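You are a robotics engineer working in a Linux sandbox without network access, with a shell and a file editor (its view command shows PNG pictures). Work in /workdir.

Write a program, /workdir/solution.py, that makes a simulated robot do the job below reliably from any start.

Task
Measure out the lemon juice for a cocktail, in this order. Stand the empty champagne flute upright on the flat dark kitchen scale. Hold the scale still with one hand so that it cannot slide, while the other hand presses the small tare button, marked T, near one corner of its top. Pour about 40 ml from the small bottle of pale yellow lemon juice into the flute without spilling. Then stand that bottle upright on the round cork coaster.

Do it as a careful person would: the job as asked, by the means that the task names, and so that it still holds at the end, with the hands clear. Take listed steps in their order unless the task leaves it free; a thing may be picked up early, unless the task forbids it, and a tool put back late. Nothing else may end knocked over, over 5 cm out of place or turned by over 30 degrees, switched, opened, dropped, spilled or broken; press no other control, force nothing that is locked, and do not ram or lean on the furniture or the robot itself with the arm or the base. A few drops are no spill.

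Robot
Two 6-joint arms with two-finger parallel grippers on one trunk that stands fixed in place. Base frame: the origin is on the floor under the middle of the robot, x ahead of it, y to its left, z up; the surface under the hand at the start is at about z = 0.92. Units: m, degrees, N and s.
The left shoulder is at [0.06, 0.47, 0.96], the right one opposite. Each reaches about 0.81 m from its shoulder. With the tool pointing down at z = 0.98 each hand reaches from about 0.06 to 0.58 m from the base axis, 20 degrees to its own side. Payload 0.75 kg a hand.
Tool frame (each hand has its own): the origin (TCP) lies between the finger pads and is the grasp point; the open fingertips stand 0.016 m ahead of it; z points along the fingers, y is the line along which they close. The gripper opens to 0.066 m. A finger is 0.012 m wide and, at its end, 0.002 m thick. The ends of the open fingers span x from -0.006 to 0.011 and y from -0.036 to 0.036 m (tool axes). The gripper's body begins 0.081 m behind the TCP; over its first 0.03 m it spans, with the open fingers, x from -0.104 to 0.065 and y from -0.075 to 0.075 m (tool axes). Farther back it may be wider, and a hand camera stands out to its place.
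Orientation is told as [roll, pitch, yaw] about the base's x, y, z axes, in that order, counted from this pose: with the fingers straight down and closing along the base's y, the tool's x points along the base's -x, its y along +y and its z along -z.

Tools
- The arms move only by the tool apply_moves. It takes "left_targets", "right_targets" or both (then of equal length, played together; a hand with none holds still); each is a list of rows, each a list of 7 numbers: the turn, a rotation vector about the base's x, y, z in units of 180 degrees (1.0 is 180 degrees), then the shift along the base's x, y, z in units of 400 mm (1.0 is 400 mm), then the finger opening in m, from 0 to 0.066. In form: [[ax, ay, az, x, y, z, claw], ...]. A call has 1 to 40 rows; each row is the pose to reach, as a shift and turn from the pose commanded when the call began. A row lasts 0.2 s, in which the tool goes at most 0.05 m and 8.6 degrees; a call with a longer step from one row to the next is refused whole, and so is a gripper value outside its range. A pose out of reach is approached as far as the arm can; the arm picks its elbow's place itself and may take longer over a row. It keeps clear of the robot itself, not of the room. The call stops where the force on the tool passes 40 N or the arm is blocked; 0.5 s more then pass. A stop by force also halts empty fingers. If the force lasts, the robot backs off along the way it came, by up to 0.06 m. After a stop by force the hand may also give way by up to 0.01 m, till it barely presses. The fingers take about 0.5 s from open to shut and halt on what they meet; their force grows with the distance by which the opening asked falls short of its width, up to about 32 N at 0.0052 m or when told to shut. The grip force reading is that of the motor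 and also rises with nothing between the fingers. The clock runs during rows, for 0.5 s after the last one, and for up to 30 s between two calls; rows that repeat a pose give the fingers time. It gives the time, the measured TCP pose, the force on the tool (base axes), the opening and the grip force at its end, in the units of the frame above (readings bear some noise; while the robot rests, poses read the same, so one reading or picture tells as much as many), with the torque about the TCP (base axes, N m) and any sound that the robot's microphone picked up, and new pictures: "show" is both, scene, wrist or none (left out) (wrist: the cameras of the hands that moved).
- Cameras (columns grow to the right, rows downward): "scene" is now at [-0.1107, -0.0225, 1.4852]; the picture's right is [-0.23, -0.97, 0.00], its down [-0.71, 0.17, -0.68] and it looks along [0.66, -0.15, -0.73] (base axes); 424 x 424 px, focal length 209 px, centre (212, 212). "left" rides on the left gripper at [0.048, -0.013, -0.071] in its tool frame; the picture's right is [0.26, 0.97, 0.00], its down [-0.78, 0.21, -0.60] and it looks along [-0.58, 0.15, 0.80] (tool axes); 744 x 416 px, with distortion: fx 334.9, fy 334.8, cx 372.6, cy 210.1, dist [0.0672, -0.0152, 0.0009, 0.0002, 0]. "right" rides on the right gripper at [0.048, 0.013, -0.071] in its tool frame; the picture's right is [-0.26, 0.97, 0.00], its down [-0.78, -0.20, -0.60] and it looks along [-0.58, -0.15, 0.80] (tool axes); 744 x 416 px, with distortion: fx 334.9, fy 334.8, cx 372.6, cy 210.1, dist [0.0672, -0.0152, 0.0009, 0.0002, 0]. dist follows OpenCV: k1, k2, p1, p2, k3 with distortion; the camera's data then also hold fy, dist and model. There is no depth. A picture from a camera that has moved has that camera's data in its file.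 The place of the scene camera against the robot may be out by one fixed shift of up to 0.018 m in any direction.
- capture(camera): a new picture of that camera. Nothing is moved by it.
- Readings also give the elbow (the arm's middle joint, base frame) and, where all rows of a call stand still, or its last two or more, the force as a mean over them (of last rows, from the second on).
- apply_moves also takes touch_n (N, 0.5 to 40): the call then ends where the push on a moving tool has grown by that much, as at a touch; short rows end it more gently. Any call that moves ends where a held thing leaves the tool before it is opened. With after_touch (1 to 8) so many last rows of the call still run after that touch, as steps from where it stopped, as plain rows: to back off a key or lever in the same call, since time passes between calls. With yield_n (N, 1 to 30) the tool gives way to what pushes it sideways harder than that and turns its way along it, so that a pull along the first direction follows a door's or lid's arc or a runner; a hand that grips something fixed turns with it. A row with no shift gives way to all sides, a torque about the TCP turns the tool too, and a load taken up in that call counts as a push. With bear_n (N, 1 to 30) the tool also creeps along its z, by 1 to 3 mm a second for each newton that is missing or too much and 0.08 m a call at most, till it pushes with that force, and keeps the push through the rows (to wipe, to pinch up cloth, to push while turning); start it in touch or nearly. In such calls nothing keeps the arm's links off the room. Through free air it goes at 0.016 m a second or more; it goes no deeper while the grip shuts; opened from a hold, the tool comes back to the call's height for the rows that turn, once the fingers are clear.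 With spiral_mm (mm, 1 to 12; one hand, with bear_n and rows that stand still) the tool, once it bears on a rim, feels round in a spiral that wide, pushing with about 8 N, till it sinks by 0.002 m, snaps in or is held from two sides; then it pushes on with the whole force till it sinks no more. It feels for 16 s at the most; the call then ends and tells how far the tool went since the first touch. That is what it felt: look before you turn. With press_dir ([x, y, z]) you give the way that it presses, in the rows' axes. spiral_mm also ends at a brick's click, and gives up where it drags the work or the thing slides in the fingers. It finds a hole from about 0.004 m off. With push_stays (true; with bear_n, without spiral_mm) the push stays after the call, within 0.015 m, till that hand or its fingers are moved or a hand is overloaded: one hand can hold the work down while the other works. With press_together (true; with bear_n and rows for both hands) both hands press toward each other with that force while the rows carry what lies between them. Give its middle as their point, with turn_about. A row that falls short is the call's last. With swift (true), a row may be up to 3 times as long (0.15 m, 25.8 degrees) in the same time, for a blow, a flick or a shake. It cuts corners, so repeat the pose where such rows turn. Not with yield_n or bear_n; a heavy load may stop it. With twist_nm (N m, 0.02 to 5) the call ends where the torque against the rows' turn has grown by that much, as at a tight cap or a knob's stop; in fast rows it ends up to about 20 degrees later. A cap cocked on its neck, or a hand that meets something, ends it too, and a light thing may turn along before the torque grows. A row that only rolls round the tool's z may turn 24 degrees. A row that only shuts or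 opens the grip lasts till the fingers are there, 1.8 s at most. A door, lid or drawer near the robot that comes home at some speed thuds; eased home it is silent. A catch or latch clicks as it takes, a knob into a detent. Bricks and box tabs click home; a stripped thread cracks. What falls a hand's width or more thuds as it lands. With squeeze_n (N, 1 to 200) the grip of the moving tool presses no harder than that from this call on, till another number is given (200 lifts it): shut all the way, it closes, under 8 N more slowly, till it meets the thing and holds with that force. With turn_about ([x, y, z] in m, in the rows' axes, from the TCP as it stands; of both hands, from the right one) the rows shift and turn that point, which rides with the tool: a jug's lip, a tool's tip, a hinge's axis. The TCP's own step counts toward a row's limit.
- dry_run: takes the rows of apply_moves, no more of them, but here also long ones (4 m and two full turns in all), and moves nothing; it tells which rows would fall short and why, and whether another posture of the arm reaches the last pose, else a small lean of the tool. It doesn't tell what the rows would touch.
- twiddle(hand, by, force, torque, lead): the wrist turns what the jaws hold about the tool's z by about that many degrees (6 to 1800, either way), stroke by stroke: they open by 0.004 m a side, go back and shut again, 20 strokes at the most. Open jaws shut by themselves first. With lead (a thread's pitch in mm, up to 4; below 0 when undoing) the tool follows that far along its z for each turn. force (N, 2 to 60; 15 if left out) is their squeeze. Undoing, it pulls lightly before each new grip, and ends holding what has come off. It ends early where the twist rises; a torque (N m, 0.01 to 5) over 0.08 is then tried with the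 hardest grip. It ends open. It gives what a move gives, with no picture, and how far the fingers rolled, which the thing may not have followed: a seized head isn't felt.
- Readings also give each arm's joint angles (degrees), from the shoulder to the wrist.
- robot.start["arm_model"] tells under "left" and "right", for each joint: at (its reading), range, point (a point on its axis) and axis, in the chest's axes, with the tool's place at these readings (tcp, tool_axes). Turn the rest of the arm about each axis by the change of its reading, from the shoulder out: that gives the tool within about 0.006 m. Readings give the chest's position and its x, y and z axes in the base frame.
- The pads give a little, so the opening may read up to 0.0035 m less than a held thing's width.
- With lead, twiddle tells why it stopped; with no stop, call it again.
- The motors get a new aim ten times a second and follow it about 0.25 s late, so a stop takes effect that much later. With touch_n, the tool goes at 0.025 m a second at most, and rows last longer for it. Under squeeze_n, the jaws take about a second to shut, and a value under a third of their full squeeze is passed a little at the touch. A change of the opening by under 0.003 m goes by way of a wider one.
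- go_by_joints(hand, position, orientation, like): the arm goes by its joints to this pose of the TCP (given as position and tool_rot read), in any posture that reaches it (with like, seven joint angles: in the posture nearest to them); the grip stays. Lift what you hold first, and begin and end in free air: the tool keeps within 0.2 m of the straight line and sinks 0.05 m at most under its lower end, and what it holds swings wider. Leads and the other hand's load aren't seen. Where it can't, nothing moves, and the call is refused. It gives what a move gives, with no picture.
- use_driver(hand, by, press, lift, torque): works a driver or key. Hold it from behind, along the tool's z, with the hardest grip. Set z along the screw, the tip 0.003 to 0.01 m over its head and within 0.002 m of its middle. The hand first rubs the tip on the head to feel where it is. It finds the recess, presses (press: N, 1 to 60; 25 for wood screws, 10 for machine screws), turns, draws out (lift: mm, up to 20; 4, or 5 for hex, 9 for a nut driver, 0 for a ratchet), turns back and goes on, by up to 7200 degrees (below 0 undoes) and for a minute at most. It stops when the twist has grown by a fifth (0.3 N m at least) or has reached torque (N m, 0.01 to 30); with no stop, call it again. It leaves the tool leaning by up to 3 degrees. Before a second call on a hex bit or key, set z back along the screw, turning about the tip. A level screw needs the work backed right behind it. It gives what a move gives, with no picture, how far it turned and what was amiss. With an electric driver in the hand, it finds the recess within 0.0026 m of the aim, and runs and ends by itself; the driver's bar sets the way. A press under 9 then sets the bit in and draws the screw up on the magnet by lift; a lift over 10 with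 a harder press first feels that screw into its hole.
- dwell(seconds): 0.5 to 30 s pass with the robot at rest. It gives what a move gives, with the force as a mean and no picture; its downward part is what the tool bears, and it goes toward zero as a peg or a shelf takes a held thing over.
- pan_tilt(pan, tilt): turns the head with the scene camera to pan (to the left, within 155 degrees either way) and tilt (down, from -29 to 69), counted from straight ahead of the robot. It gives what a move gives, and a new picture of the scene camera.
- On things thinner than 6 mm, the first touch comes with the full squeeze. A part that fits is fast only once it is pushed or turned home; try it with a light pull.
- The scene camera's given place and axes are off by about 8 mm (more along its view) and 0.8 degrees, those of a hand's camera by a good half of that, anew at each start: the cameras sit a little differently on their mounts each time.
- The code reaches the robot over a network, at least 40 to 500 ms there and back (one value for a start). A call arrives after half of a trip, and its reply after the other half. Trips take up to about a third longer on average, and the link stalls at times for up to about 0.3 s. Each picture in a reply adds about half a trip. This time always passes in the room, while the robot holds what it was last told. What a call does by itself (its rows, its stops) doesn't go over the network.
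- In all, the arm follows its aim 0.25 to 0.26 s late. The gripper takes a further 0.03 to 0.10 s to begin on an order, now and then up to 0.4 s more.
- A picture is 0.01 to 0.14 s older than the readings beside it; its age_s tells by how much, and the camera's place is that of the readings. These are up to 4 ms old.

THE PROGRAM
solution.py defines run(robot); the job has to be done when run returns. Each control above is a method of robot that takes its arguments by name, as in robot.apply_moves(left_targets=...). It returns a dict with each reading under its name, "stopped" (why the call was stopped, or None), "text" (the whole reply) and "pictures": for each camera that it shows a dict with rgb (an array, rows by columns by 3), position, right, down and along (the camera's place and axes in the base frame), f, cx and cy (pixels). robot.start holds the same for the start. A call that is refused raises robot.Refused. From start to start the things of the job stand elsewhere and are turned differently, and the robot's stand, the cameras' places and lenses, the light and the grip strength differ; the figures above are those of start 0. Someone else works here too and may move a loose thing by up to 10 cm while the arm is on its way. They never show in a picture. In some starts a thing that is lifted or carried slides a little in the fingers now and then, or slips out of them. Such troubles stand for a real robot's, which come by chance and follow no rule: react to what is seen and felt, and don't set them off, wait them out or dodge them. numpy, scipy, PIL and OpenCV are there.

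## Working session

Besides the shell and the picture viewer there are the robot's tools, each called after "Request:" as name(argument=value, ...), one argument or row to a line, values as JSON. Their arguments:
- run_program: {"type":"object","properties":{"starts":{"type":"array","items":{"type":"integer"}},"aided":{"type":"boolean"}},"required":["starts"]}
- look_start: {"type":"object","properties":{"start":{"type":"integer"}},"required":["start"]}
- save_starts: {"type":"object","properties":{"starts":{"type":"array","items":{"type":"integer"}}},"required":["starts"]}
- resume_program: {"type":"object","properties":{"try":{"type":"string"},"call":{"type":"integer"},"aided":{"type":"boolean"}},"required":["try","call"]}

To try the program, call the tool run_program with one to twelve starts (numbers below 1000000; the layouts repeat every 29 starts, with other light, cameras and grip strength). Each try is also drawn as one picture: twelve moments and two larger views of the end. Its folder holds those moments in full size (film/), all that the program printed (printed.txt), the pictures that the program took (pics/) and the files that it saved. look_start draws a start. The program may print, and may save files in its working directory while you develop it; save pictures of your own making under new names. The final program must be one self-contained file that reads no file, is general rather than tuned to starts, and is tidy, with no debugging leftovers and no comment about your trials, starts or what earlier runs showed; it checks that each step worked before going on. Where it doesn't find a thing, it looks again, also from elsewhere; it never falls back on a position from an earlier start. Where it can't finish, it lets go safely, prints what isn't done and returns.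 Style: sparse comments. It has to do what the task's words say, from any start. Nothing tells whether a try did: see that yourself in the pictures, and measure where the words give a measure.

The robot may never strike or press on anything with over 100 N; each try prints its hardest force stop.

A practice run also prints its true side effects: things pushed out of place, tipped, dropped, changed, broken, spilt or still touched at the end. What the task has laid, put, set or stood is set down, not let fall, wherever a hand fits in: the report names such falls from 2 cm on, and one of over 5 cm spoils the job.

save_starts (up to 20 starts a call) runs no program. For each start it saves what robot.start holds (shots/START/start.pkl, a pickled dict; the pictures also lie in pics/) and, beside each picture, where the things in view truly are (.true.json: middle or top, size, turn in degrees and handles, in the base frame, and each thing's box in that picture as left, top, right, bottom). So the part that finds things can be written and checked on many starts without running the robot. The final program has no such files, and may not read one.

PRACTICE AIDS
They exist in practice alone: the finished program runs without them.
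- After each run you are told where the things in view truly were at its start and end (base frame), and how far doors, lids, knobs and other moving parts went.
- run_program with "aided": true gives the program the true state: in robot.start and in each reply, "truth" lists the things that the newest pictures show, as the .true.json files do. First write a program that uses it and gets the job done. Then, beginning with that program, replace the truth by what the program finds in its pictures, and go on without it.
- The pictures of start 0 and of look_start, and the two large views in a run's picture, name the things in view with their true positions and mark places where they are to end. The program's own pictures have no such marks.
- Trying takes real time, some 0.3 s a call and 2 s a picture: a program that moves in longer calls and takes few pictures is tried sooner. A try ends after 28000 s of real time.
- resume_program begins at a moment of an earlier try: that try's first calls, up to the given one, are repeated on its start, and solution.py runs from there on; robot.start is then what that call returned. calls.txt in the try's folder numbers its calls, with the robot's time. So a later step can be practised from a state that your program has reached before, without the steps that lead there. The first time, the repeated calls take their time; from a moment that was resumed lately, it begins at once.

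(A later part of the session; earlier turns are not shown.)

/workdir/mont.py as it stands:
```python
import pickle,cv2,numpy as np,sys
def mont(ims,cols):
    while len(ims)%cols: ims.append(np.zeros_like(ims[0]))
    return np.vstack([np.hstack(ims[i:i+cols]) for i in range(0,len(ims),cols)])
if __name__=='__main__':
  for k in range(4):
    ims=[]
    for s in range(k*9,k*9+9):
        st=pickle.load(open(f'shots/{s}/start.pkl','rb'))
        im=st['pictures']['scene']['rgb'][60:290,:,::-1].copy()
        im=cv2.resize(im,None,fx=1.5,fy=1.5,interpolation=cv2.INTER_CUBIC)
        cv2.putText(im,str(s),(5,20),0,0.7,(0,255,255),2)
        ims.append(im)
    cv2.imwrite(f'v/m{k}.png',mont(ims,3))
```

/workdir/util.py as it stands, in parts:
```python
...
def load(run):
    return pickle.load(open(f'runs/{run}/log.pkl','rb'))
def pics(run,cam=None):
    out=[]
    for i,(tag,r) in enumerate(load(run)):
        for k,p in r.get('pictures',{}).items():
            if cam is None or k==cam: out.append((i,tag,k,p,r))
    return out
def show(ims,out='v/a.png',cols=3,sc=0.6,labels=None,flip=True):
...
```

```bash
cd /workdir && cat src/b_vision.py
```

```text
# ---------------------------------------------------------------- pictures

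def sample(image, pixels):
    """Bilinear lookup; zero outside the picture."""
    flat = np.clip(pixels, -9, 9999).reshape(-1, 2).astype(np.float32)
    padded = np.vstack([flat, np.zeros((-len(flat) % 1024, 2), np.float32)]).reshape(-1, 1024, 2)
    out = cv2.remap(image, padded, None, cv2.INTER_LINEAR, borderMode=cv2.BORDER_CONSTANT)
    return out.reshape((-1,) + image.shape[2:])[:len(flat)].reshape(pixels.shape[:-1] + image.shape[2:])


def blur(image, sigma):
    return cv2.GaussianBlur(image, (0, 0), sigma)


def slopes(image):
    return np.dstack([cv2.Sobel(image, cv2.CV_32F, 1, 0), cv2.Sobel(image, cv2.CV_32F, 0, 1)]) / 8


def doubled(v, floor=1e-6):
    """A direction with its angle doubled, so that both senses agree; weak vectors fade out."""
    x, y = v[..., 0], v[..., 1]
    return np.stack([x * x - y * y, 2 * x * y], -1) / (x * x + y * y + floor ** 2)[..., None]


def across(v):
    return unit(v[..., ::-1] * [1, -1])


class View:
    """A picture, with the camera's axes (columns) and place in the base frame."""

    def __init__(self, picture):
        self.rgb = picture['rgb']
        self.focal = np.array([picture['f'], picture.get('fy', picture['f'])])
        self.centre = np.array([picture['cx'], picture['cy']])
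        self.lens = np.array(picture.get('dist', np.zeros(5)), float)
        self.axes = Rotation.from_matrix(np.array([picture[k] for k in ('right', 'down', 'along')]).T).as_matrix()
        self.place = np.array(picture['position'], float)
        self.clear = np.ones(self.rgb.shape[:2], np.float32)

    @cached_property
    def grey(self):
        return self.rgb.astype(np.float32).mean(2)

    @cached_property
    def gradient(self):
        return slopes(blur(np.log(self.grey + 15), 0.8))

    @cached_property
    def lines(self):
        """Direction of thin, sharp lines, as glass shows them."""
        light = np.log(self.grey + 25)
        return doubled(slopes(blur(light, 0.6) - blur(light, 2.5)), 0.025).astype(np.float32)

    @cached_property
    def pale(self):
        """How much a pixel looks like lit juice or cork, 0 to 1."""
        red, green, blue = np.moveaxis(self.rgb.astype(np.float32), 2, 0)
        bright = np.minimum(red, green)
        warm = np.clip((bright - blue) / 20, 0, 1)
        return np.maximum(np.clip((bright - 70) / 50, 0, 1) * warm, 0.85 * np.clip((bright - 190) / 40, 0, 1))

    def pixels(self, local):
        k1, k2, p1, p2 = self.lens[:4]
        depth = np.maximum(local[..., 2], 1e-4)
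        x, y = local[..., 0] / depth, local[..., 1] / depth
        r2 = np.minimum(x * x + y * y, 2.5)
        gain = 1 + k1 * r2 + k2 * r2 * r2
        return np.stack([x * gain + 2 * p1 * x * y + p2 * (r2 + 2 * x * x),
                         y * gain + 2 * p2 * x * y + p1 * (r2 + 2 * y * y)], -1) * self.focal + self.centre

    def project(self, points):
        return self.pixels((points - self.place) @ self.axes)

    def sees(self, points):
        return sample(self.clear, self.project(points)) > 0.99


def snap(project, x, points, tangents, respond, spread, reaches):
    """Moves the pose x until the model's edges lie on the picture's.

    Returns the pose, each point's support from 0 to 1, and the information that the edges gave.
    """
    for reach in reaches:
        at = project(x, points)
        normal = across(project(x, points + 1e-4 * tangents) - at)
        offsets = span(reach, 0.25)
        strength = respond(at[:, None] + offsets[:, None] * normal[:, None], normal[:, None])
        best = (strength * np.exp(-0.5 * (offsets / reach) ** 2)).argmax(1)
        target = at + offsets[best, None] * normal
        trust = np.clip(strength[np.arange(len(best)), best], 0, 1)
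        for _ in range(4):
            miss, *moved = [((project(x + step, points) - target) * normal).sum(1)
                            for step in np.vstack([0 * x, 1e-5 * np.eye(len(x))])]
            jacobian = (np.array(moved) - miss) / 1e-5
            weighted = jacobian * trust / (1 + (4 * miss / reach) ** 2)
            information = weighted @ jacobian.T
            x = x - np.linalg.solve(information + np.diag(spread ** -2.0), weighted @ miss + x / spread ** 2)
    return x, trust * (abs(miss) < 1), information


# ---------------------------------------------------------------- the fingers

# Corners of one shut finger in the tool frame, and the straight edges between them.
FINGER = np.array([[8.1, 0, 17.2], [-1.8, 0, 17.0], [-23.5, 5.8, -43.5], [18.5, 6.1, -38.5], [1.8, 1.7, -0.5],
                   [-14.4, 6.1, -46.5], [10.1, 6.5, -44.5], [8.0, 1.8, 17.2], [19.3, 25.8, -38.5]]) / 1000
FINGER_EDGES = [(0, 1), (1, 2), (0, 3), (4, 5), (4, 6), (7, 8)]


def finger_corners(width):
    return [(FINGER + [0, width / 2, 0]) * [1, side, 1] for side in (-1, 1)]


def fit_mount(views, axes, place):
    """Turn and shift of a hand camera on its mount, from the open fingers' edges in several pictures."""
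    edges = [(corners[a], corners[b], 6 if b == 1 else 18) for corners in finger_corners(OPEN) for a, b in FINGER_EDGES]
    points = np.vstack([a + np.linspace(0.12, 0.9, n)[:, None] * (b - a) for a, b, n in edges])
    tangents = np.vstack([[unit(b - a)] * n for a, b, n in edges])
    lasting = np.mean([doubled(v.gradient, 0.02) for v in views], 0).astype(np.float32)
    contrast = np.median([np.linalg.norm(v.gradient, axis=2) for v in views], 0).astype(np.float32)
    pixels = views[0].pixels
    shifts = lattice(*[span(0.018, 0.0012)] * 3)
    normal = doubled(across(pixels((points + 1e-4 * tangents - place) @ axes) - pixels((points - place) @ axes)))[::3]
    found = sample(blur(lasting, 3), pixels((points[::3] - place - shifts[:, None]) @ axes))
    x = np.r_[0, 0, 0, shifts[(found * normal).sum((1, 2)).argmax()]]

    def respond(at, normal):
        return sample(contrast, at) / 0.03 * np.clip((sample(lasting, at) * doubled(normal)).sum(-1), 0, 1)

    x, support, information = snap(lambda x, p: pixels((p - place - x[3:]) @ turn(x[:3]) @ axes), x, points, tangents,
                                   respond, np.array([0.004] * 3 + [0.01] * 3), (8, 6, 4, 3, 2))
    return x, information * (support.mean() > 0.3)


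def finger_mask(view, axes, place, width):
    mask = np.ones(view.rgb.shape[:2], np.uint8)
    for corners in finger_corners(width):
        inner, far, tip, outer = view.pixels((corners[[1, 2, 7, 8]] - place) @ axes)
        wedge = [inner, tip, outer, tip + 8 * (outer - tip), inner + 8 * (far - inner), far]
        cv2.fillPoly(mask, [np.round(wedge).astype(np.int32)], 0)
    return cv2.erode(mask, np.ones((11, 11), np.uint8)).astype(np.float32)


# ---------------------------------------------------------------- the scale

# The scale's own frame: on its top, x to the reader's right, y away from the reader.
DISPLAY, DISPLAY_SIZE = np.array([0, -0.0855, 0]), (0.061, 0.0248)
BUTTON = np.array([0.055, -0.086, 0.002])
HOLD_SPOT = np.array([-0.058, -0.088, 0])
PAN = np.array([0, 0.018, 0])
SCALE_SIZE = (0.169, 0.219)


class Scale:
    def __init__(self, origin, axes, quality=0.0, information=None):
        self.origin, self.axes, self.quality, self.information = origin, axes, quality, information
        self.yaw = azimuth(axes[:, 0])

    def at(self, local):
        return self.origin + local @ self.axes.T

    def flat(self):
        return Scale(np.r_[self.origin[:2], SCALE_TOP], about(2, self.yaw), self.quality)


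def scale_edges(step, badge=False):
    """Points and tangents of the top's outline and of its bright patches, and which are the latter."""
    parts = [rounded_box(0, SCALE_SIZE, 0.018, step), rounded_box(DISPLAY, DISPLAY_SIZE, 0.0005, step / 2)]
    if badge:
        parts.append(rounded_box([0, 0.0915, 0], (0.044, 0.01), 0.002, step))
    points, tangents = (np.vstack(column) for column in zip(*parts))
    return points, tangents, np.arange(len(points)) >= len(parts[0][0])


def search_scale(view, centre, half, yaws, keep=3, step=0.003):
    """The best matches of the scale's top in the picture, laid flat onto the counter."""
    reach = int(0.145 / step)
    xs, ys = (centre[i] + span(half[i] + reach * step, step) for i in (0, 1))
    at = view.project(np.dstack([*np.meshgrid(xs, ys), np.full((len(ys), len(xs)), SCALE_TOP)]))
    seen = cv2.erode(sample(view.clear, at), np.ones((5, 5))) > 0.99
    g = slopes(blur(sample(np.log(blur(view.grey, 0.6) + 15), at), 0.7)) * seen[..., None]
    features = np.dstack([g / np.sqrt((g * g).sum(2, keepdims=True) + 0.12 ** 2), doubled(g, 0.04)]).astype(np.float32)
    points, tangents, bright = scale_edges(step, badge=True)
    matches = []
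    for yaw in yaws:
        axes = about(2, yaw)
        outward = across((tangents @ axes.T)[:, :2])
        cells = np.round((points @ axes.T)[:, :2] / step).astype(int) + reach
        pattern = np.zeros((2 * reach + 1, 2 * reach + 1, 4), np.float32)
        np.add.at(pattern, (cells[:, 1], cells[:, 0]), np.c_[-0.7 * outward * bright[:, None], doubled(outward) * ~bright[:, None]])
        score = cv2.matchTemplate(features, blur(pattern, 0.8), cv2.TM_CCORR) / len(points)
        row, column = np.unravel_index(score.argmax(), score.shape)
        matches.append(Scale(np.array([xs[column + reach], ys[row + reach], SCALE_TOP]), axes, float(score.max())))
    return sorted(matches, key=lambda match: -match.quality)[:keep]


def fit_scale(view, guess, loose=False):
    """The scale's pose from its edges; loose while the camera's own pose is still uncertain."""
    points, tangents, bright = scale_edges(0.004)
    spread = np.array([0.06, 0.06, 0.1, 0.03, 0.03, 0.015] if loose else [0.003, 0.003, 0.1, 0.03, 0.03, 0.001])

    def respond(at, normal):
        g = sample(view.gradient, at)
        rise = (g * normal).sum(-1)
        strength = np.where(bright[:, None], rise, abs(rise)) - abs((g * across(normal)).sum(-1))
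        return strength / 0.06 * (sample(view.clear, at).min(1, keepdims=True) > 0.99)

    x, support, information = snap(lambda x, p: view.project(guess.at(p @ turn(x[:3]).T + x[3:])), np.zeros(6),
                                   points, tangents, respond, spread, (7, 5, 3, 2, 2))
    quality = 0.6 * support[~bright].mean() + 0.4 * support[bright].mean()
    return Scale(guess.at(x[3:]), guess.axes @ turn(x[:3]), quality, information)


def find_scale(view, guess, shift, twist, loose=False):
    yaws = guess.yaw + span(twist, 1.5 * DEG)
    guesses = search_scale(view, guess.origin, (shift, shift), yaws) + [guess]
    return max((fit_scale(view, g, loose) for g in guesses), key=lambda scale: scale.quality)


# ---------------------------------------------------------------- round things

class Round:
    """A body of revolution; the profile gives (height, radius) in mm."""

    def __init__(self, profile):
        self.heights, self.radii = np.array(profile, float).T / 1000
        self.height, self.radius = self.heights[-1], self.radii.max()

    def radius_at(self, height):
        return np.interp(height, self.heights, self.radii)

    def outline(self, eye, count, grow=0.0):
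        """Curves seen from eyes (n, 3) in the body's frame: both sides, the rim's far and near arcs, the foot's near arc."""
        h = np.linspace(0.03, 0.98, count) * self.height
        r, lean = self.radius_at(h) + grow, (self.radius_at(h + 0.002) - self.radius_at(h - 0.002)) / 0.004
        toward = azimuth(eye)[:, None]
        graze = np.arccos(np.clip((r - lean * (h - eye[:, 2:])) / gap(eye, [0, 0])[:, None], -0.95, 0.95))
        arc = np.linspace(-1.2, 1.2, max(count // 3, 5))
        sides = [r[:, None] * level(toward + side * graze) + h[:, None] * UP for side in (-1, 1)]
        rims = [(self.radii[-1] + grow) * level(toward + arc + side) + (self.height + grow / 2) * UP for side in (np.pi, 0)]
        return sides + rims + [(self.radii[0] + grow) * level(toward + arc) - grow / 2 * UP]

    def traces(self, view, feet, axes, count, grow=0.0):
        eye = apply(np.swapaxes(axes, -1, -2), view.place - feet)
        into = np.swapaxes(axes, -1, -2) @ view.axes
        return [view.pixels((curve - eye[:, None]) @ into) for curve in self.outline(eye, count, grow)]

    def line_score(self, view, feet, axes=np.eye(3), count=36, soft=1.3):
        """Sum of the agreement between the outline and the picture's lines, and the share of the outline in view."""
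        lines = np.dstack([blur(view.lines, soft) * view.clear[..., None], view.clear])
        sums, seen = [], []
        for trace in self.traces(view, feet, axes, count):
            found = sample(lines, trace)
            sums.append(-(found[..., :2] * doubled(np.gradient(trace, axis=1))).sum((1, 2)))
            seen.append(found[..., 2].sum(1))
        sides = 0.5 * (sums[0] + sums[1]) + np.minimum(sums[0], sums[1])
        total = 2 * count + 3 * max(count // 3, 5)
        return (sides + sum(sums[2:])) / total, sum(seen) / total

    def pale_score(self, view, feet, margin):
        """How much paler it is just inside the outline than just outside, and the share of the outline in view."""
        image = np.dstack([view.pale, view.clear])
        inside, outside = (sample(image, np.concatenate([t for i, t in enumerate(self.traces(view, feet, np.eye(3), 6, grow)) if i != 3], 1))
                           for grow in (-margin, margin))
        seen = inside[..., 1] * outside[..., 1]
        return ((inside[..., 0] - outside[..., 0]) * seen).mean(1), seen.mean(1)


FLUTE = Round([(0, 17.5), (7, 21.5), (25, 25.2), (45, 26.3), (80, 25.3), (143, 21.5)])
BOTTLE = Round([(0, 28), (3, 30.2), (64, 30.2), (70, 28.5), (83, 19), (93, 10), (113, 9.8), (115, 13), (118, 13)])
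JUICE = Round([(0, 27), (5, 29.3), (58, 29.3)])
COASTER = Round([(0, 50), (6, 50)])
```

```bash
cd /workdir && cat src/c_arm.py && cat util.py dog.py mock.py
```

```text
# ---------------------------------------------------------------- an arm

def hand_balls(width, side):
    """Balls (x, y, z, radius) in the tool frame that cover the hand; the first four are the finger ends."""
    finger = [(0.003, 0.002, 0.009, 0.008), (0.001, 0.007, -0.012, 0.012), (0, 0.015, -0.035, 0.02), (0, 0.018, -0.062, 0.025)]
    fingers = [(x, sign * (y + width / 2), z, r) for x, y, z, r in finger for sign in (-1, 1)]
    body = [(0, -0.052, -0.095, 0.03), (0, 0, -0.1, 0.035), (0, 0.052, -0.095, 0.03), (-0.05, 0, -0.11, 0.027),
            (-0.083, 0, -0.1, 0.031), (0.048, -0.013 * side, -0.088, 0.021), (0, 0, -0.15, 0.038), (0, 0, -0.2, 0.04)]
    return np.array(fingers + body)


class Arm:
    """One arm. Angles and poses are true ones: the readings corrected by the calibration."""
    PLAY = np.array([0.15, 0.8, 0.38, 0.12, 0.22, 0.12]) * DEG
    MOST_SAG = np.array([0.6, 2.0, 2.0, 0.8, 1.5, 0.8]) * DEG

    def __init__(self, robot, name):
        self.robot, self.name, self.side = robot, name, 1 if name == 'left' else -1
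        self.kin = Kinematics(robot.start, name)
        self.offset, self.mount = np.zeros(6), np.zeros(6)
        self.grip = OPEN
        self.note(robot.start)
        position, axes = self.read_pose
        picture = View(robot.start['pictures'][name])
        self.given_camera = axes.T @ picture.axes, axes.T @ (picture.place - position)
        self.aim = self.read.copy()
        self.sag = np.array([0, -0.4, -0.5, 0, 0.2, 0]) * DEG

    def note(self, reply):
        self.read = self.kin.angles(reply[self.name + '_joint angles'])
        self.read_pose = (np.array(reply[self.name + '_position']),
                          Rotation.from_euler('xyz', reply[self.name + '_tool_rot'], degrees=True).as_matrix() @ TOOL_DOWN)
        self.width = reply[self.name + '_width']

    @property
    def q(self):
        return self.read + self.offset

    @property
    def pose(self):
        return self.corrected(self.read, self.read_pose, self.offset)

    def corrected(self, read, read_pose, offset):
        positions, axes = self.kin.forward(np.array([read, read + offset]))
        return read_pose[0] + positions[1] - positions[0], axes[1] @ axes[0].T @ read_pose[1]

    def camera(self, mount=None):
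        """The camera's axes and place in the tool frame."""
        mount = self.mount if mount is None else mount
        return turn(mount[:3]) @ self.given_camera[0], self.given_camera[1] + mount[3:]

    def view(self, picture=None):
        view = View(picture or self.robot.capture(camera=self.name)['pictures'][self.name])
        view.taken = self.read, self.read_pose, self.width
        return self.locate(view)

    def locate(self, view):
        view.tool = position, axes = self.corrected(*view.taken[:2], self.offset)
        camera_axes, camera_place = self.camera()
        view.axes, view.place = axes @ camera_axes, position + axes @ camera_place
        view.clear = finger_mask(view, camera_axes, camera_place, view.taken[2])
        return view

    def balls(self, q=None, width=None):
        """Centres (..., n, 3) and radii of balls that cover the hand and the forearm."""
        q = self.q if q is None else q
        hand = hand_balls(self.grip if width is None else width, self.side)
        position, axes = self.kin.forward(q)
        centres = position[..., None, :] + hand[:, :3] @ np.swapaxes(axes, -1, -2)
        wrist, elbow = centres[..., -1:, :], self.kin.elbow(q)[..., None, :]
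        forearm = wrist + np.linspace(0.17, 1, 6)[:, None] * (elbow - wrist)
        return np.concatenate([centres, forearm], -2), np.r_[hand[:, 3], [0.037] * 6]

    def solve(self, positions, axes):
        """A joint path through these poses, from the present posture on; None if one is out of reach."""
        path = [self.q]
        for position, frame in zip(positions, axes):
            q, margin = self.kin.inverse(position, frame, path[-1])
            if margin < 0:
                return None
            path.append(q)
        return np.array(path[1:])

    def straight(self, position, axes=None):
        here, frame = self.pose
        twist = np.zeros(3) if axes is None else turn_of(axes @ frame.T)
        count = int(max(np.linalg.norm(position - here) / 0.01, np.linalg.norm(twist) / (3 * DEG))) + 1
        shares = np.arange(1, count + 1)[:, None] / count
        path = self.solve(here + shares * (position - here), turn(shares * twist) @ frame)
        if path is None:
            raise Trouble(f'the {self.name} arm cannot reach far enough')
        return path

    def follow(self, path, speed=0.03, hold=1, free=True, show=None):
        """Runs through a joint path at so many metres a row, leading each joint by its friction."""
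        path = np.vstack([self.q, np.reshape(path, (-1, 6))])
        count = int(np.linalg.norm(np.diff(path, axis=0), axis=1).max() / (0.5 * DEG)) + 4
        knots = np.arange(len(path))
        path = np.stack([np.interp(np.linspace(0, knots[-1], knots[-1] * count + 1), knots, joint) for joint in path.T], 1)
        lead = np.clip((self.aim - self.read - self.sag) / self.PLAY, -1, 1)
        aims = [self.aim]
        for before, q in zip(path, path[1:]):
            lead = np.clip(lead + (q - before) / (0.05 * DEG), -1, 1)
            aims.append(q - self.offset + self.sag + self.PLAY * lead)
        reply = self.send(np.array(aims), speed, hold, show)
        if free:
            lag = self.aim - self.read - self.PLAY * lead
            self.sag = np.where(abs(lead) > 0.99, np.clip(lag, -self.MOST_SAG, self.MOST_SAG), self.sag)
        return reply

    def send(self, aims, speed, hold, show=None, **options):
        positions, axes = self.kin.forward(aims)
        shift = np.linalg.norm(np.diff(positions, axis=0), axis=1)
        twist = np.linalg.norm(turn_of(axes[1:] @ np.swapaxes(axes[:-1], 1, 2)), axis=1)
        effort = np.maximum.reduce([shift, 0.26 * twist, 0.2 * abs(np.diff(aims, axis=0)).max(1)])
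        length = np.r_[0, np.cumsum(effort + 1e-9)]
        count = int(1.2 * length[-1] / speed) + 1
        time = np.arange(count + 1) / count
        marks = length[-1] * (time - 0.2 * np.sin(2 * np.pi * time) / (2 * np.pi))
        stops = np.stack([np.interp(marks, length, joint) for joint in aims.T], 1)
        stops = np.vstack([stops, np.repeat(aims[-1:], hold, 0)])
        for first in range(0, len(stops) - 1, 40):
            positions, axes = self.kin.forward(stops[first:first + 41])
            rows = np.c_[turn_of(axes[1:] @ axes[0].T) / np.pi, (positions[1:] - positions[0]) / 0.4]
            if show and first + 41 >= len(stops):
                options['show'] = show
            reply = self.robot.apply_moves(**{self.name + '_targets': [[*row, self.grip] for row in rows.tolist()]}, **options)
            self.note(reply)
            if reply['stopped']:
                self.aim = self.read + self.sag
                raise Trouble(f"the {self.name} arm was stopped: {reply['stopped']}")
        self.aim = aims[-1].copy()
        return reply

    def move(self, position, axes=None, speed=0.015, within=None, **options):
        """Goes straight to a pose and, if asked, corrects what friction left."""
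        axes = self.pose[1] if axes is None else axes
        self.follow(self.straight(position, axes), speed, **options)
        for _ in range(4 if within else 0):
            if np.linalg.norm(self.pose[0] - position) < within:
                break
            self.follow(self.straight(position, axes), 0.02, hold=2)

    def fingers(self, width, rows=3, **options):
        self.grip = width
        self.send(np.array([self.aim, self.aim]), 1.0, rows, **options)


def calibrate(sightings, mounts, guess):
    """Joint offsets and camera mounts of the arms, from views of the scale; returns its pose and the views' misfits."""
    arms = list(mounts)
    spread = np.r_[np.tile([0.015, 0.015, 0.015, 0.03, 0.04, 0.07] + [0.007] * 3 + [0.006] * 3, len(arms)), 0.03, 0.03, 0.1]
    noise = np.diag(np.array([0.003] * 3 + [0.0008] * 3) ** 2)
    terms = []
    for arm, view, seen in sightings:
        covariance = np.linalg.inv(seen.information + np.eye(6)) + noise
        terms.append((arm, view, view.axes.T @ seen.axes, view.axes.T @ (seen.origin - view.place),
                      np.linalg.cholesky(np.linalg.inv(covariance)).T))
    roots = {arm: np.linalg.cholesky(information + 1e-6 * np.eye(6)).T / 2 for arm, (_, information) in mounts.items()}

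    def unpack(x):
        own = {arm: np.split(x[12 * i:12 * i + 12], 2) for i, arm in enumerate(arms)}
        return own, Scale(guess.origin + [x[-3], x[-2], 0], about(2, guess.yaw + x[-1]))

    def misfits(x):
        own, scale = unpack(x)
        out = []
        for arm, view, axes_seen, origin_seen, weight in terms:
            position, axes = arm.corrected(*view.taken[:2], own[arm][0])
            camera_axes, camera_place = arm.camera(own[arm][1])
            origin = position + axes @ (camera_place + camera_axes @ origin_seen)
            out.append(weight @ np.r_[turn_of(scale.axes.T @ axes @ camera_axes @ axes_seen), (origin - scale.origin) @ scale.axes])
        return np.array(out)

    def residuals(x, trust):
        own = unpack(x)[0]
        return np.concatenate([(misfits(x) * trust[:, None]).ravel(), x / spread]
                              + [roots[arm] @ (own[arm][1] - mounts[arm][0]) for arm in arms])

    x, trust = np.zeros(len(spread)), np.ones(len(terms))
    for _ in range(5):
        x = least_squares(residuals, x, x_scale=spread, args=(trust,), max_nfev=3).x
        misfit = np.linalg.norm(misfits(x), axis=1)
        trust = 1 / np.sqrt(1 + (misfit / 4) ** 2)
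    own, scale = unpack(x)
    for arm in arms:
        arm.offset, arm.mount = own[arm]
    return scale, misfit
import pickle,cv2,numpy as np
from mont import mont
def load(run):
    return pickle.load(open(f'runs/{run}/log.pkl','rb'))
def pics(run,cam=None):
    out=[]
    for i,(tag,r) in enumerate(load(run)):
        for k,p in r.get('pictures',{}).items():
            if cam is None or k==cam: out.append((i,tag,k,p,r))
    return out
def show(ims,out='v/a.png',cols=3,sc=0.6,labels=None,flip=True):
    o=[]
    H=max(i.shape[0] for i in ims); W=max(i.shape[1] for i in ims)
    for n,im in enumerate(ims):
        if im.ndim==2: im=np.dstack([im]*3)
        im=np.clip(im,0,255).astype(np.uint8)[:,:,::-1]
        if flip and im.shape[1]==744: im=im[::-1,::-1]
        c=np.zeros((H,W,3),np.uint8); c[:im.shape[0],:im.shape[1]]=im
        c=cv2.resize(c,None,fx=sc,fy=sc,interpolation=cv2.INTER_AREA if sc<1 else cv2.INTER_CUBIC)
        cv2.putText(c,str(labels[n] if labels else n),(4,14),0,0.45,(0,255,255),1); o.append(c)
    cv2.imwrite(out,mont(o,cols))

def _watchdog(seconds):
    import threading, os, sys, time
    def bark():
        time.sleep(seconds); print('WATCHDOG', flush=True); os._exit(3)
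    threading.Thread(target=bark, daemon=True).start()
    import signal
    try:
        def h(*a): raise SystemExit('watchdog')
        signal.signal(signal.SIGALRM, h); signal.alarm(max(1, seconds - 20))
    except Exception as e: print('no alarm', e)
import pickle,json,copy,sys,importlib.util,numpy as np
from base import *
class Mock:
    class Refused(Exception): pass
    def __init__(s,n):
        s.start=pickle.load(open(f'shots/{n}/start.pkl','rb')); s.start['truth']=json.load(open(f'shots/{n}/pics/000_scene.true.json'))['things']
        s.c={k:Chain(s.start,k) for k in('left','right')}; s.q={k:s.c[k].at.copy() for k in s.c}; s.t=0; s.w={k:.066 for k in s.c}; s.n=0; s.pics=0
    def reply(s,cams=()):
        r=dict(s.start); r['t']=s.t; r['pictures']={k:s.start['pictures'][k] for k in cams}; s.n+=1; s.pics+=len(cams)
        for k in s.c:
            p,R=s.c[k].fk(s.q[k]); r[k+'_position']=list(p); r[k+'_tool_rot']=list(Rot.from_matrix(R@R0.T).as_euler('xyz',degrees=True))
            r[k+'_joint angles']=list(np.insert(np.degrees(s.q[k]),2,0)); r[k+'_width']=s.w[k]
        return r
    def apply_moves(s,left_targets=None,right_targets=None,show=None,**kw):
        cams=[]
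        for k,rows in(('left',left_targets),('right',right_targets)):
            if rows is None: continue
            assert 1<=len(rows)<=40
            p0,Ra=s.c[k].fk(s.q[k]); lp,lR=p0,Ra
            for r in rows:
                p=p0+0.4*np.array(r[3:6]); R=rot(np.pi*np.array(r[:3]))@Ra
                if np.linalg.norm(p-lp)>0.05 or np.degrees(np.linalg.norm(rvec(R@lR.T)))>8.6: print('STEP TOO LONG')
                s.q[k],e=s.c[k].ik(p,R,s.q[k]); lp,lR=p,R; s.w[k]=r[6]
                if e>3e-3: print('short',k,e)
            n=len(rows)
            if show in('wrist','both'): cams.append(k)
        if show in('scene','both'): cams.append('scene')
        s.t+=0.2*n+0.6
        return s.reply(cams)
    def capture(s,camera): return s.reply([camera])
    def dwell(s,seconds): s.t+=seconds; return s.reply()
    def pan_tilt(s,pan,tilt): return s.reply(['scene'])
if __name__=='__main__':
    import solution,os
    for n in sys.argv[1:]:
        m=Mock(int(n)); solution.run(m); print('mock done',m.t,m.n,m.pics)
```

```bash
cd /workdir && cat base.py t12.py ex3.py && cat shots/0/pics/000_scene.true.json | head -c 3000
```

```text
import numpy as np, cv2, pickle
from scipy.spatial.transform import Rotation as Rot
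R0 = np.diag([-1.0, 1.0, -1.0])
UP = np.array([0.0, 0.0, 1.0])
def unit(v):
    v = np.asarray(v, float); return v / np.linalg.norm(v)
def rot(v): return Rot.from_rotvec(v).as_matrix()
def rvec(R): return Rot.from_matrix(R).as_rotvec()
def tool_R(heading, dip, roll=0.0):
    """heading deg (azimuth of fingers), dip deg below horizontal, roll about tool z"""
    return rot(np.radians(heading) * UP) @ rot([0, np.radians(dip - 90), 0]) @ R0 @ rot(np.radians(roll) * UP)
def pose_of(r, side):
    return np.array(r[side + '_position']), Rot.from_euler('xyz', r[side + '_tool_rot'], degrees=True).as_matrix() @ R0
class Chain:
    def __init__(self, start, side):
        m = start['arm_model'][side]
        keep = [0, 1, 3, 4, 5, 6]
        self.at = np.radians(m['at'])[keep]
        self.lim = np.radians(m['range'])[keep]
        self.pt = np.array(m['point'])[keep] + start['chest position']
        self.ax = np.array([unit(m['axis'][i]) for i in keep])
        self.p0 = np.array(m['tcp']) + start['chest position']
        self.R0 = Rot.from_matrix(np.array(m['tool_axes']).T).as_matrix()
    def fk(self, q, full=False):
        R, t = np.eye(3), np.zeros(3); pts, axs = [], []
        for a, c, d in zip(self.ax, self.pt, q - self.at):
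            pts.append(R @ c + t); axs.append(R @ a)
            Q = cv2.Rodrigues(a * d)[0]
            t = t + R @ (c - Q @ c); R = R @ Q
        out = R @ self.p0 + t, R @ self.R0
        return out + (np.array(pts), np.array(axs)) if full else out
    def ik(self, p, R, q, n=60):
        q = np.array(q, float)
        for _ in range(n):
            pc, Rc, pts, axs = self.fk(q, True)
            e = np.r_[p - pc, 0.2 * cv2.Rodrigues(R @ Rc.T)[0].ravel()]
            if np.linalg.norm(e) < 2e-4: break
            J = np.vstack([np.cross(axs, pc - pts).T, 0.2 * axs.T])
            d = J.T @ np.linalg.solve(J @ J.T + 1e-5 * np.eye(6), e)
            q = np.clip(q + d / max(1, np.abs(d).max() / 0.35), self.lim[:, 0], self.lim[:, 1])
        return q, np.linalg.norm(e)
class Bot:
    def __init__(self, robot):
        self.robot = robot; self.r = robot.start
        self.chain = {s: Chain(robot.start, s) for s in ('left', 'right')}
        self.grip = {'left': 0.066, 'right': 0.066}; self.log = []
    def pose(self, s): return pose_of(self.r, s)
    def q(self, s): return np.radians(self.r[s + '_joint angles'])[[0, 1, 3, 4, 5, 6]]
    def note(self, r, tag=''):
        self.r = r; self.log.append((tag, r)); return r
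    def rows(self, s, path, grip=None, **kw):
        if grip is not None: self.grip[s] = grip
        p0, Rs = self.pose(s)
        for i in range(0, len(path), 40):
            part = path[i:i + 40]
            rows = [[*(rvec(R @ Rs.T) / np.pi), *((p - p0) / 0.4), self.grip[s]] for p, R in part]
            self.note(self.robot.apply_moves(**{s + '_targets': rows}, **kw))
            if self.r['stopped']: print('stopped', self.r['stopped']); break
            p0, Rs = part[-1]
        return self.r
    def line(self, s, p, R=None, step=0.03, turn=6, hold=1, **kw):
        p0, Ra = self.pose(s); R = Ra if R is None else R; p = np.array(p, float)
        w = rvec(R @ Ra.T)
        n = int(max(np.linalg.norm(p - p0) / step, np.degrees(np.linalg.norm(w)) / turn)) + 1
        return self.rows(s, [(p0 + (p - p0) * k / n, rot(w * k / n) @ Ra) for k in range(1, n + 1)] + [(p, R)] * hold, **kw)
    def joints(self, s, q1, **kw):
        c = self.chain[s]; q0 = self.q(s); path = []; last = self.pose(s)
        N = 400
        for k in range(1, N + 1):
            p, R = c.fk(q0 + (q1 - q0) * k / N)
            if k == N or np.linalg.norm(p - last[0]) > 0.03 or np.linalg.norm(rvec(R @ last[1].T)) > np.radians(6.5):
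                path.append((p, R)); last = p, R
        return self.rows(s, path + [last], **kw)
    def goto(self, s, p, R, seed=None, **kw):
        q, e = self.chain[s].ik(np.array(p, float), R, self.q(s) if seed is None else np.radians(seed))
        print('goto', s, np.round(p, 3), np.round(np.degrees(q)), round(e, 4))
        r = self.joints(s, q, **kw)
        pp, RR = self.pose(s)
        print('   got', np.round((pp - p) * 1000, 1), np.round(np.degrees(rvec(RR @ R.T)), 1), np.round(np.degrees(self.q(s))), r[s + '_ft_force'], r['t'])
        return r
    def shot(self, cam, tag=''):
        return self.note(self.robot.capture(camera=cam), tag)['pictures'][cam]
    def save(self):
        pickle.dump([(t, dict(r)) for t, r in [('start', self.robot.start)] + self.log], open('log.pkl', 'wb'))
for f in 'a_geom b_vision c_arm'.split(): exec(open(f'src/{f}.py').read())
from util import *
import time
np.set_printoptions(suppress=True,linewidth=220,precision=2)
class Rb: pass
for run in ('005_start4','005_start12','005_start7'):
    L=load(run); rb=Rb(); rb.start=L[0][1]; arms={s:Arm(rb,s) for s in('left','right')}
    tr=[x for x in rb.start['truth'] if x['name']=='kitchen scale'][0]
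    t0=time.time(); sv=View(rb.start['pictures']['scene']); g=search_scale(sv,(.48,0),(.25,.35),np.arange(0,360,4)*DEG)[0]; print(g.origin*1000,g.yaw/DEG,g.quality,tr['centre'],tr['yaw'],time.time()-t0)
    g=fit_scale(sv,g).flat(); print(g.origin*1000,g.yaw/DEG,g.quality)
    for sub in (0,1):
      V={a:[] for a in arms.values()}
      for i,t,k,p,r in pics(run):
        if k!='scene' and i>0 and r[k+'_width']>.06: arms[k].note(r); arms[k].offset=np.zeros(6); arms[k].mount=np.zeros(6); V[arms[k]].append(arms[k].view(p))
      V={a:v[sub::3] for a,v in V.items()}
      mounts={a:fit_mount(v,*a.camera()) for a,v in V.items()}
      for a in V: a.mount=mounts[a][0]; print(a.name,a.mount*1000)
      S=[(a,a.locate(v),find_scale(v,g,.06,9*DEG,True)) for a in V for v in V[a]]; print('q',np.array([s[2].quality for s in S]))
      sc,mis=calibrate(S,mounts,g); print(sc.origin*1000,sc.yaw/DEG,mis,time.time()-t0)
      S=[(a,a.locate(v),fit_scale(v,sc,True)) for a,v,_ in S]; print('q',np.array([s[2].quality for s in S]))
      sc,mis=calibrate(S,mounts,sc); print(sc.origin*1000,sc.yaw/DEG,mis)
      for a in V: print('   ',a.name,a.offset/DEG,a.mount*1000)
CAM = {'left': (np.array([0.048,-0.013,-0.071]), unit([-0.58,0.15,0.80])), 'right': (np.array([0.048,0.013,-0.071]), unit([-0.58,-0.15,0.80]))}
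def view(s, P, d, R):
    c, a = CAM[s]; return np.array(P) - R @ (c + d * a), R
def run(robot):
    _watchdog(600)
    b = Bot(robot); qc = {s: b.chain[s].at.copy() for s in b.chain}
    T = {x['name']: x for x in robot.start['truth']}
    sc = np.array(T['kitchen scale']['centre']); bo = np.array(T['lemon juice bottle']['centre']); fl = np.array(T['champagne flute']['centre'])
    def go(s, q1, tag, hold=1, slow=1, **kw):
        c = b.chain[s]; q0 = qc[s]; p0, Ra = last = c.fk(q0); path = []
        for k in range(1, 201):
            p, R = c.fk(q0 + (q1 - q0) * k / 200)
            if k == 200 or np.linalg.norm(p - last[0]) > 0.03 / slow or np.linalg.norm(rvec(R @ last[1].T)) > np.radians(6.5) / slow:
                path.append((p, R)); last = p, R
        rows = [[*(rvec(R @ Ra.T) / np.pi), *((p - p0) / 0.4), b.grip[s]] for p, R in path + [last] * hold]
        r = robot.apply_moves(**{s + '_targets': rows}, **kw); qc[s] = q1.copy(); b.note(r, (tag, s, q1.copy()))
        if r['stopped']: print(tag, r['stopped'])
    def to(s, p, R, tag, **kw):
        q, e = b.chain[s].ik(np.array(p), R, qc[s])
        if e > 1e-3: print('unreachable', tag, e)
        go(s, q, tag, **kw)
    rng = np.random.default_rng(2)
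    for w in (0.05, 0.035, 0.02, 0.0, 0.066):
        b.grip['right'] = b.grip['left'] = w
        for s in ('right', 'left'): go(s, qc[s], 'finger', hold=3, show='wrist')
    for p, R in (([0.42, -0.25, 1.15], tool_R(30, 55)), ([0.50, -0.1, 1.14], tool_R(50, 20))):
        to('right', p, R, 'big'); base = qc['right'].copy()
        for k in range(25):
            go('right', base + np.radians(rng.uniform(-1, 1, 6) * (2.5 if k % 2 else 1.0)), 'small', hold=k % 3)
            if k % 8 == 0: b.note(robot.dwell(seconds=1.0), ('dwell', 'right', qc['right'].copy()))
    to('right', [0.46, -0.02, 1.2], tool_R(40, 10), 'big')
    g = b.pose('right')[0] - 0.08 * b.pose('right')[1][:, 2]
    to('left', *view('left', g, 0.33, tool_R(-52, 35)), 'grip', show='both')
    to('right', [0.46, -0.02, 1.2], tool_R(40, 10, -90), 'big'); b.shot('left', ('grip', 'left', None))
    to('right', [0.46, -0.02, 1.2], tool_R(40, 10, 0), 'big')
    go('right', b.chain['right'].at, 'big')
    for h, dp, d in ((-45, 75, 0.36), (-25, 60, 0.27), (-45, 50, 0.22)):
        to('left', *view('left', fl, d, tool_R(h, dp)), 'flute', show='wrist')
    to('left', [0.33, 0.3, 1.16], tool_R(-30, 60), 'big'); go('left', b.chain['left'].at, 'big')
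    for h, dp, d in ((40, 85, 0.25), (50, 60, 0.19), (45, 45, 0.15)):
        to('right', *view('right', bo + [0, 0, 0.01], d, tool_R(h, dp)), 'bottle', show='wrist')
    b.save()
{"time_s": 0.0, "things": [{"name": "champagne flute", "centre": [0.591, 0.04, 0.991], "size": [0.054, 0.054, 0.143], "yaw": -37.0, "tilt": 0, "foot_top_z": [0.92, 1.063], "box": [151, 152, 169, 189]}, {"name": "kitchen scale pan", "top": [0.413, -0.096, 0.938], "size": [0.146, 0.14], "yaw": -91.0}, {"name": "kitchen scale", "centre": [0.395, -0.096, 0.929], "size": [0.17, 0.22, 0.018], "yaw": -91.0, "tilt": 0, "foot_top_z": [0.92, 0.938], "box": [179, 189, 236, 241]}, {"name": "lemon juice bottle", "centre": [0.386, -0.273, 0.979], "size": [0.062, 0.062, 0.118], "yaw": -110.0, "tilt": 0, "foot_top_z": [0.92, 1.038], "box": [245, 181, 264, 214]}, {"name": "coaster", "centre": [0.659, -0.247, 0.923], "size": [0.1, 0.1, 0.006], "yaw": -121.0, "tilt": 0, "foot_top_z": [0.92, 0.926], "box": [215, 160, 237, 174]}, {"name": "dial", "centre": [0.585, 0.55, 0.968], "moves": "turns", "axis": [0.0, 0.0, -1.0], "pivot": [0.585, 0.55, 0.959], "now": 0.0, "shut_open": [0.0, 355.0], "box": [5, 190, 29, 206]}, {"name": "gin stopper", "centre": [0.565, 0.395, 0.932], "size": [0.033, 0.033, 0.025], "yaw": -90.0, "tilt": 180, "foot_top_z": [0.92, 0.945], "box": [63, 197, 74, 207]}, {"name": "kitchen timer", "centre": [0.585, 0.55, 0.937], "size": [0.062, 0.062, 0.034], "yaw": -90.0, "tilt": 0, "foot_top_z": [0.92, 0.954], "box": [10, 196, 35, 212]}, {"name": "bar spoon", "centre": [0.545, -0.71, 0.924], "size": [0.29, 0.024, 0.007], "yaw": -88.0, "tilt": 0, "foot_top_z": [0.92, 0.927], "handles": [[0.543, -0.667, 0.923]], "box": [303, 162, 360, 174]}]}
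```

View /workdir/start0/pics/000_scene.png

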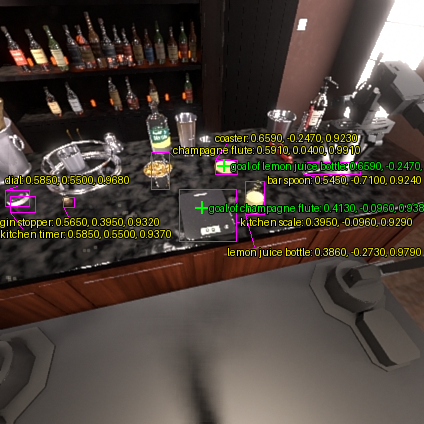

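```bash
cd /workdir && cat > lay.py <<'E'
import json,glob,numpy as np
def things(n):
    T={}
    for f in glob.glob(f'shots/{n}/pics/*.true.json'):
        for x in json.load(open(f))['things']: T[x['name']]=x
    return T
if __name__=='__main__':
  for n in range(29):
    T=things(n)
    def c(k): return np.round(T[k]['centre'][:2],3) if k in T else None
    print(n,'fl',c('champagne flute'),'sc',c('kitchen scale'),T['kitchen scale']['yaw'],'bo',c('lemon juice bottle'),'co',c('coaster'),'st',c('gin stopper'),'ti',c('kitchen timer'),[ (k,c(k)) for k in T if k not in('champagne flute','kitchen scale','kitchen scale pan','lemon juice bottle','coaster','gin stopper','kitchen timer','dial')])
E
python3 lay.py; ls runs/006_start3 runs/006_start3/pics | head -50
```

```text
0 fl [0.591 0.04 ] sc [ 0.395 -0.096] -91.0 bo [ 0.386 -0.273] co [ 0.659 -0.247] st [0.565 0.395] ti [0.585 0.55 ] [('bar spoon', array([ 0.545, -0.71 ]))]
1 fl [0.536 0.156] sc [ 0.428 -0.04 ] -65.0 bo [ 0.392 -0.354] co [ 0.609 -0.24 ] st [0.565 0.395] ti [0.585 0.55 ] [('bar spoon', array([ 0.545, -0.71 ]))]
2 fl [0.636 0.281] sc [0.55  0.127] -90.0 bo [ 0.505 -0.067] co [ 0.674 -0.047] st [0.615 0.545] ti None [('bar spoon', array([ 0.595, -0.56 ]))]
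3 fl [0.583 0.271] sc [0.529 0.01 ] -105.0 bo [ 0.496 -0.315] co [ 0.674 -0.214] st [0.615 0.445] ti [0.635 0.6  ] [('bar spoon', array([ 0.595, -0.66 ]))]
4 fl [0.524 0.321] sc [0.466 0.031] -73.0 bo [ 0.406 -0.281] co [ 0.561 -0.25 ] st [0.565 0.495] ti [0.585 0.65 ] [('bar spoon', array([ 0.545, -0.61 ]))]
5 fl [0.529 0.224] sc [0.434 0.016] -44.0 bo [ 0.463 -0.187] co [ 0.586 -0.269] st [0.565 0.495] ti [0.585 0.65 ] [('bar spoon', array([ 0.545, -0.61 ]))]
6 fl [0.491 0.26 ] sc [0.44  0.113] -88.0 bo [ 0.455 -0.23 ] co [0.634 0.014] st [0.615 0.545] ti None [('bar spoon', array([ 0.595, -0.56 ]))]
7 fl [0.66  0.198] sc [0.459 0.066] -57.0 bo [ 0.367 -0.231] co [ 0.573 -0.278] st [0.615 0.495] ti [0.635 0.65 ] [('bar spoon', array([ 0.595, -0.61 ]))]
8 fl [0.573 0.254] sc [0.428 0.039] -66.0 bo [ 0.351 -0.231] co [ 0.735 -0.184] st [0.565 0.495] ti [0.585 0.65 ] [('bar spoon', array([ 0.545, -0.61 ]))]
9 fl [0.586 0.327] sc [0.454 0.112] -88.0 bo [ 0.482 -0.152] co [ 0.651 -0.017] st [0.615 0.595] ti None [('bar spoon', array([ 0.595, -0.51 ]))]
10 fl [0.593 0.256] sc [0.394 0.174] -95.0 bo [ 0.48  -0.171] co [0.631 0.035] st [0.565 0.595] ti None [('bar spoon', array([ 0.545, -0.51 ]))]
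11 fl [0.648 0.137] sc [ 0.498 -0.054] -104.0 bo [ 0.469 -0.358] co [ 0.693 -0.105] st [0.665 0.395] ti None []
12 fl [0.638 0.266] sc [0.501 0.05 ] -90.0 bo [ 0.439 -0.093] co [ 0.654 -0.21 ] st [0.665 0.495] ti None []
13 fl [0.533 0.181] sc [ 0.443 -0.092] -81.0 bo [ 0.457 -0.365] co [ 0.653 -0.265] st [0.565 0.395] ti [0.585 0.55 ] [('bar spoon', array([ 0.545, -0.71 ]))]
14 fl [0.659 0.152] sc [0.5   0.003] -90.0 bo [ 0.45  -0.252] co [ 0.577 -0.207] st [0.565 0.495] ti [0.585 0.65 ] [('bar spoon', array([ 0.545, -0.61 ]))]
15 fl [0.54  0.204] sc [ 0.435 -0.05 ] -90.0 bo [ 0.438 -0.262] co [ 0.578 -0.225] st [0.565 0.395] ti [0.585 0.55 ] [('bar spoon', array([ 0.545, -0.71 ]))]
16 fl [0.674 0.224] sc [0.5   0.008] -90.0 bo [ 0.457 -0.257] co [ 0.64  -0.219] st [0.565 0.495] ti [0.585 0.65 ] [('bar spoon', array([ 0.545, -0.61 ]))]
17 fl [0.624 0.388] sc [0.496 0.15 ] -90.0 bo [ 0.449 -0.127] co [ 0.643 -0.035] st [0.665 0.595] ti None [('bar spoon', array([ 0.645, -0.51 ]))]
18 fl [0.544 0.279] sc [0.403 0.039] -103.0 bo [ 0.386 -0.286] co [ 0.615 -0.163] st [0.565 0.495] ti [0.585 0.65 ] [('bar spoon', array([ 0.545, -0.61 ]))]
19 fl [0.63  0.142] sc [ 0.38  -0.062] -49.0 bo [ 0.507 -0.383] co [ 0.657 -0.368] st [0.565 0.395] ti [0.585 0.55 ] [('bar spoon', array([ 0.545, -0.71 ]))]
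20 fl [0.568 0.223] sc [0.386 0.059] -96.0 bo [ 0.324 -0.136] co [ 0.612 -0.085] st [0.565 0.495] ti [0.585 0.65 ] [('bar spoon', array([ 0.545, -0.61 ]))]
21 fl [0.542 0.343] sc [0.438 0.071] -92.0 bo [ 0.394 -0.272] co [ 0.532 -0.18 ] st [0.565 0.495] ti [0.585 0.65 ] [('bar spoon', array([ 0.545, -0.61 ]))]
22 fl [0.562 0.151] sc [ 0.481 -0.03 ] -97.0 bo [ 0.414 -0.191] co [ 0.55  -0.361] st [0.565 0.395] ti [0.585 0.55 ] [('bar spoon', array([ 0.545, -0.71 ]))]
23 fl [0.583 0.269] sc [0.436 0.067] -93.0 bo [ 0.371 -0.211] co [ 0.645 -0.117] st [0.615 0.545] ti None [('bar spoon', array([ 0.595, -0.56 ]))]
24 fl [0.537 0.208] sc [ 0.406 -0.05 ] -90.0 bo [ 0.321 -0.352] co [ 0.613 -0.169] st [0.565 0.395] ti [0.585 0.55 ] [('bar spoon', array([ 0.545, -0.71 ]))]
25 fl [0.602 0.374] sc [0.441 0.088] -83.0 bo [ 0.385 -0.146] co [ 0.684 -0.162] st [0.615 0.545] ti None [('bar spoon', array([ 0.595, -0.56 ]))]
26 fl [0.597 0.242] sc [0.409 0.014] -62.0 bo [ 0.348 -0.271] co [ 0.691 -0.286] st [0.565 0.495] ti [0.585 0.65 ] [('bar spoon', array([ 0.545, -0.61 ]))]
27 fl [0.655 0.216] sc [ 0.462 -0.039] -112.0 bo [ 0.494 -0.253] co [ 0.743 -0.212] st [0.615 0.445] ti [0.635 0.6  ] [('bar spoon', array([ 0.595, -0.66 ]))]
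28 fl [0.578 0.214] sc [0.397 0.068] -81.0 bo [ 0.328 -0.236] co [ 0.635 -0.183] st [0.565 0.495] ti [0.585 0.65 ] [('bar spoon', array([ 0.545, -0.61 ]))]
runs/006_start3:
calls.txt
film
film.png
log.pkl
pics
printed.txt
solution.py

runs/006_start3/pics:
000_left.json
000_left.png
000_right.json
000_right.png
000_scene.json
000_scene.png
001_right.json
001_right.png
002_left.json
002_left.png
003_right.json
003_right.png
005_left.json
005_left.png
006_right.json
006_right.png
007_left.json
007_left.png
009_right.json
009_right.png
010_left.json
010_left.png
011_right.json
011_right.png
013_left.json
013_left.png
090_left.json
090_left.png
090_scene.json
090_scene.png
092_left.json
092_left.png
096_left.json
096_left.png
098_left.json
098_left.png
099_left.json
099_left.png
103_right.json
103_right.png
```

```bash
cd /workdir && python3 -c "
from util import *
P=pics('006_start3')+pics('006_start8')
S=[(t,p) for i,t,k,p,r in P if t[0] in('flute','bottle')]
show([p['rgb'] for t,p in S],cols=3,sc=0.7,labels=[t[0] for t,p in S])
"
```

```text
(no output)
```

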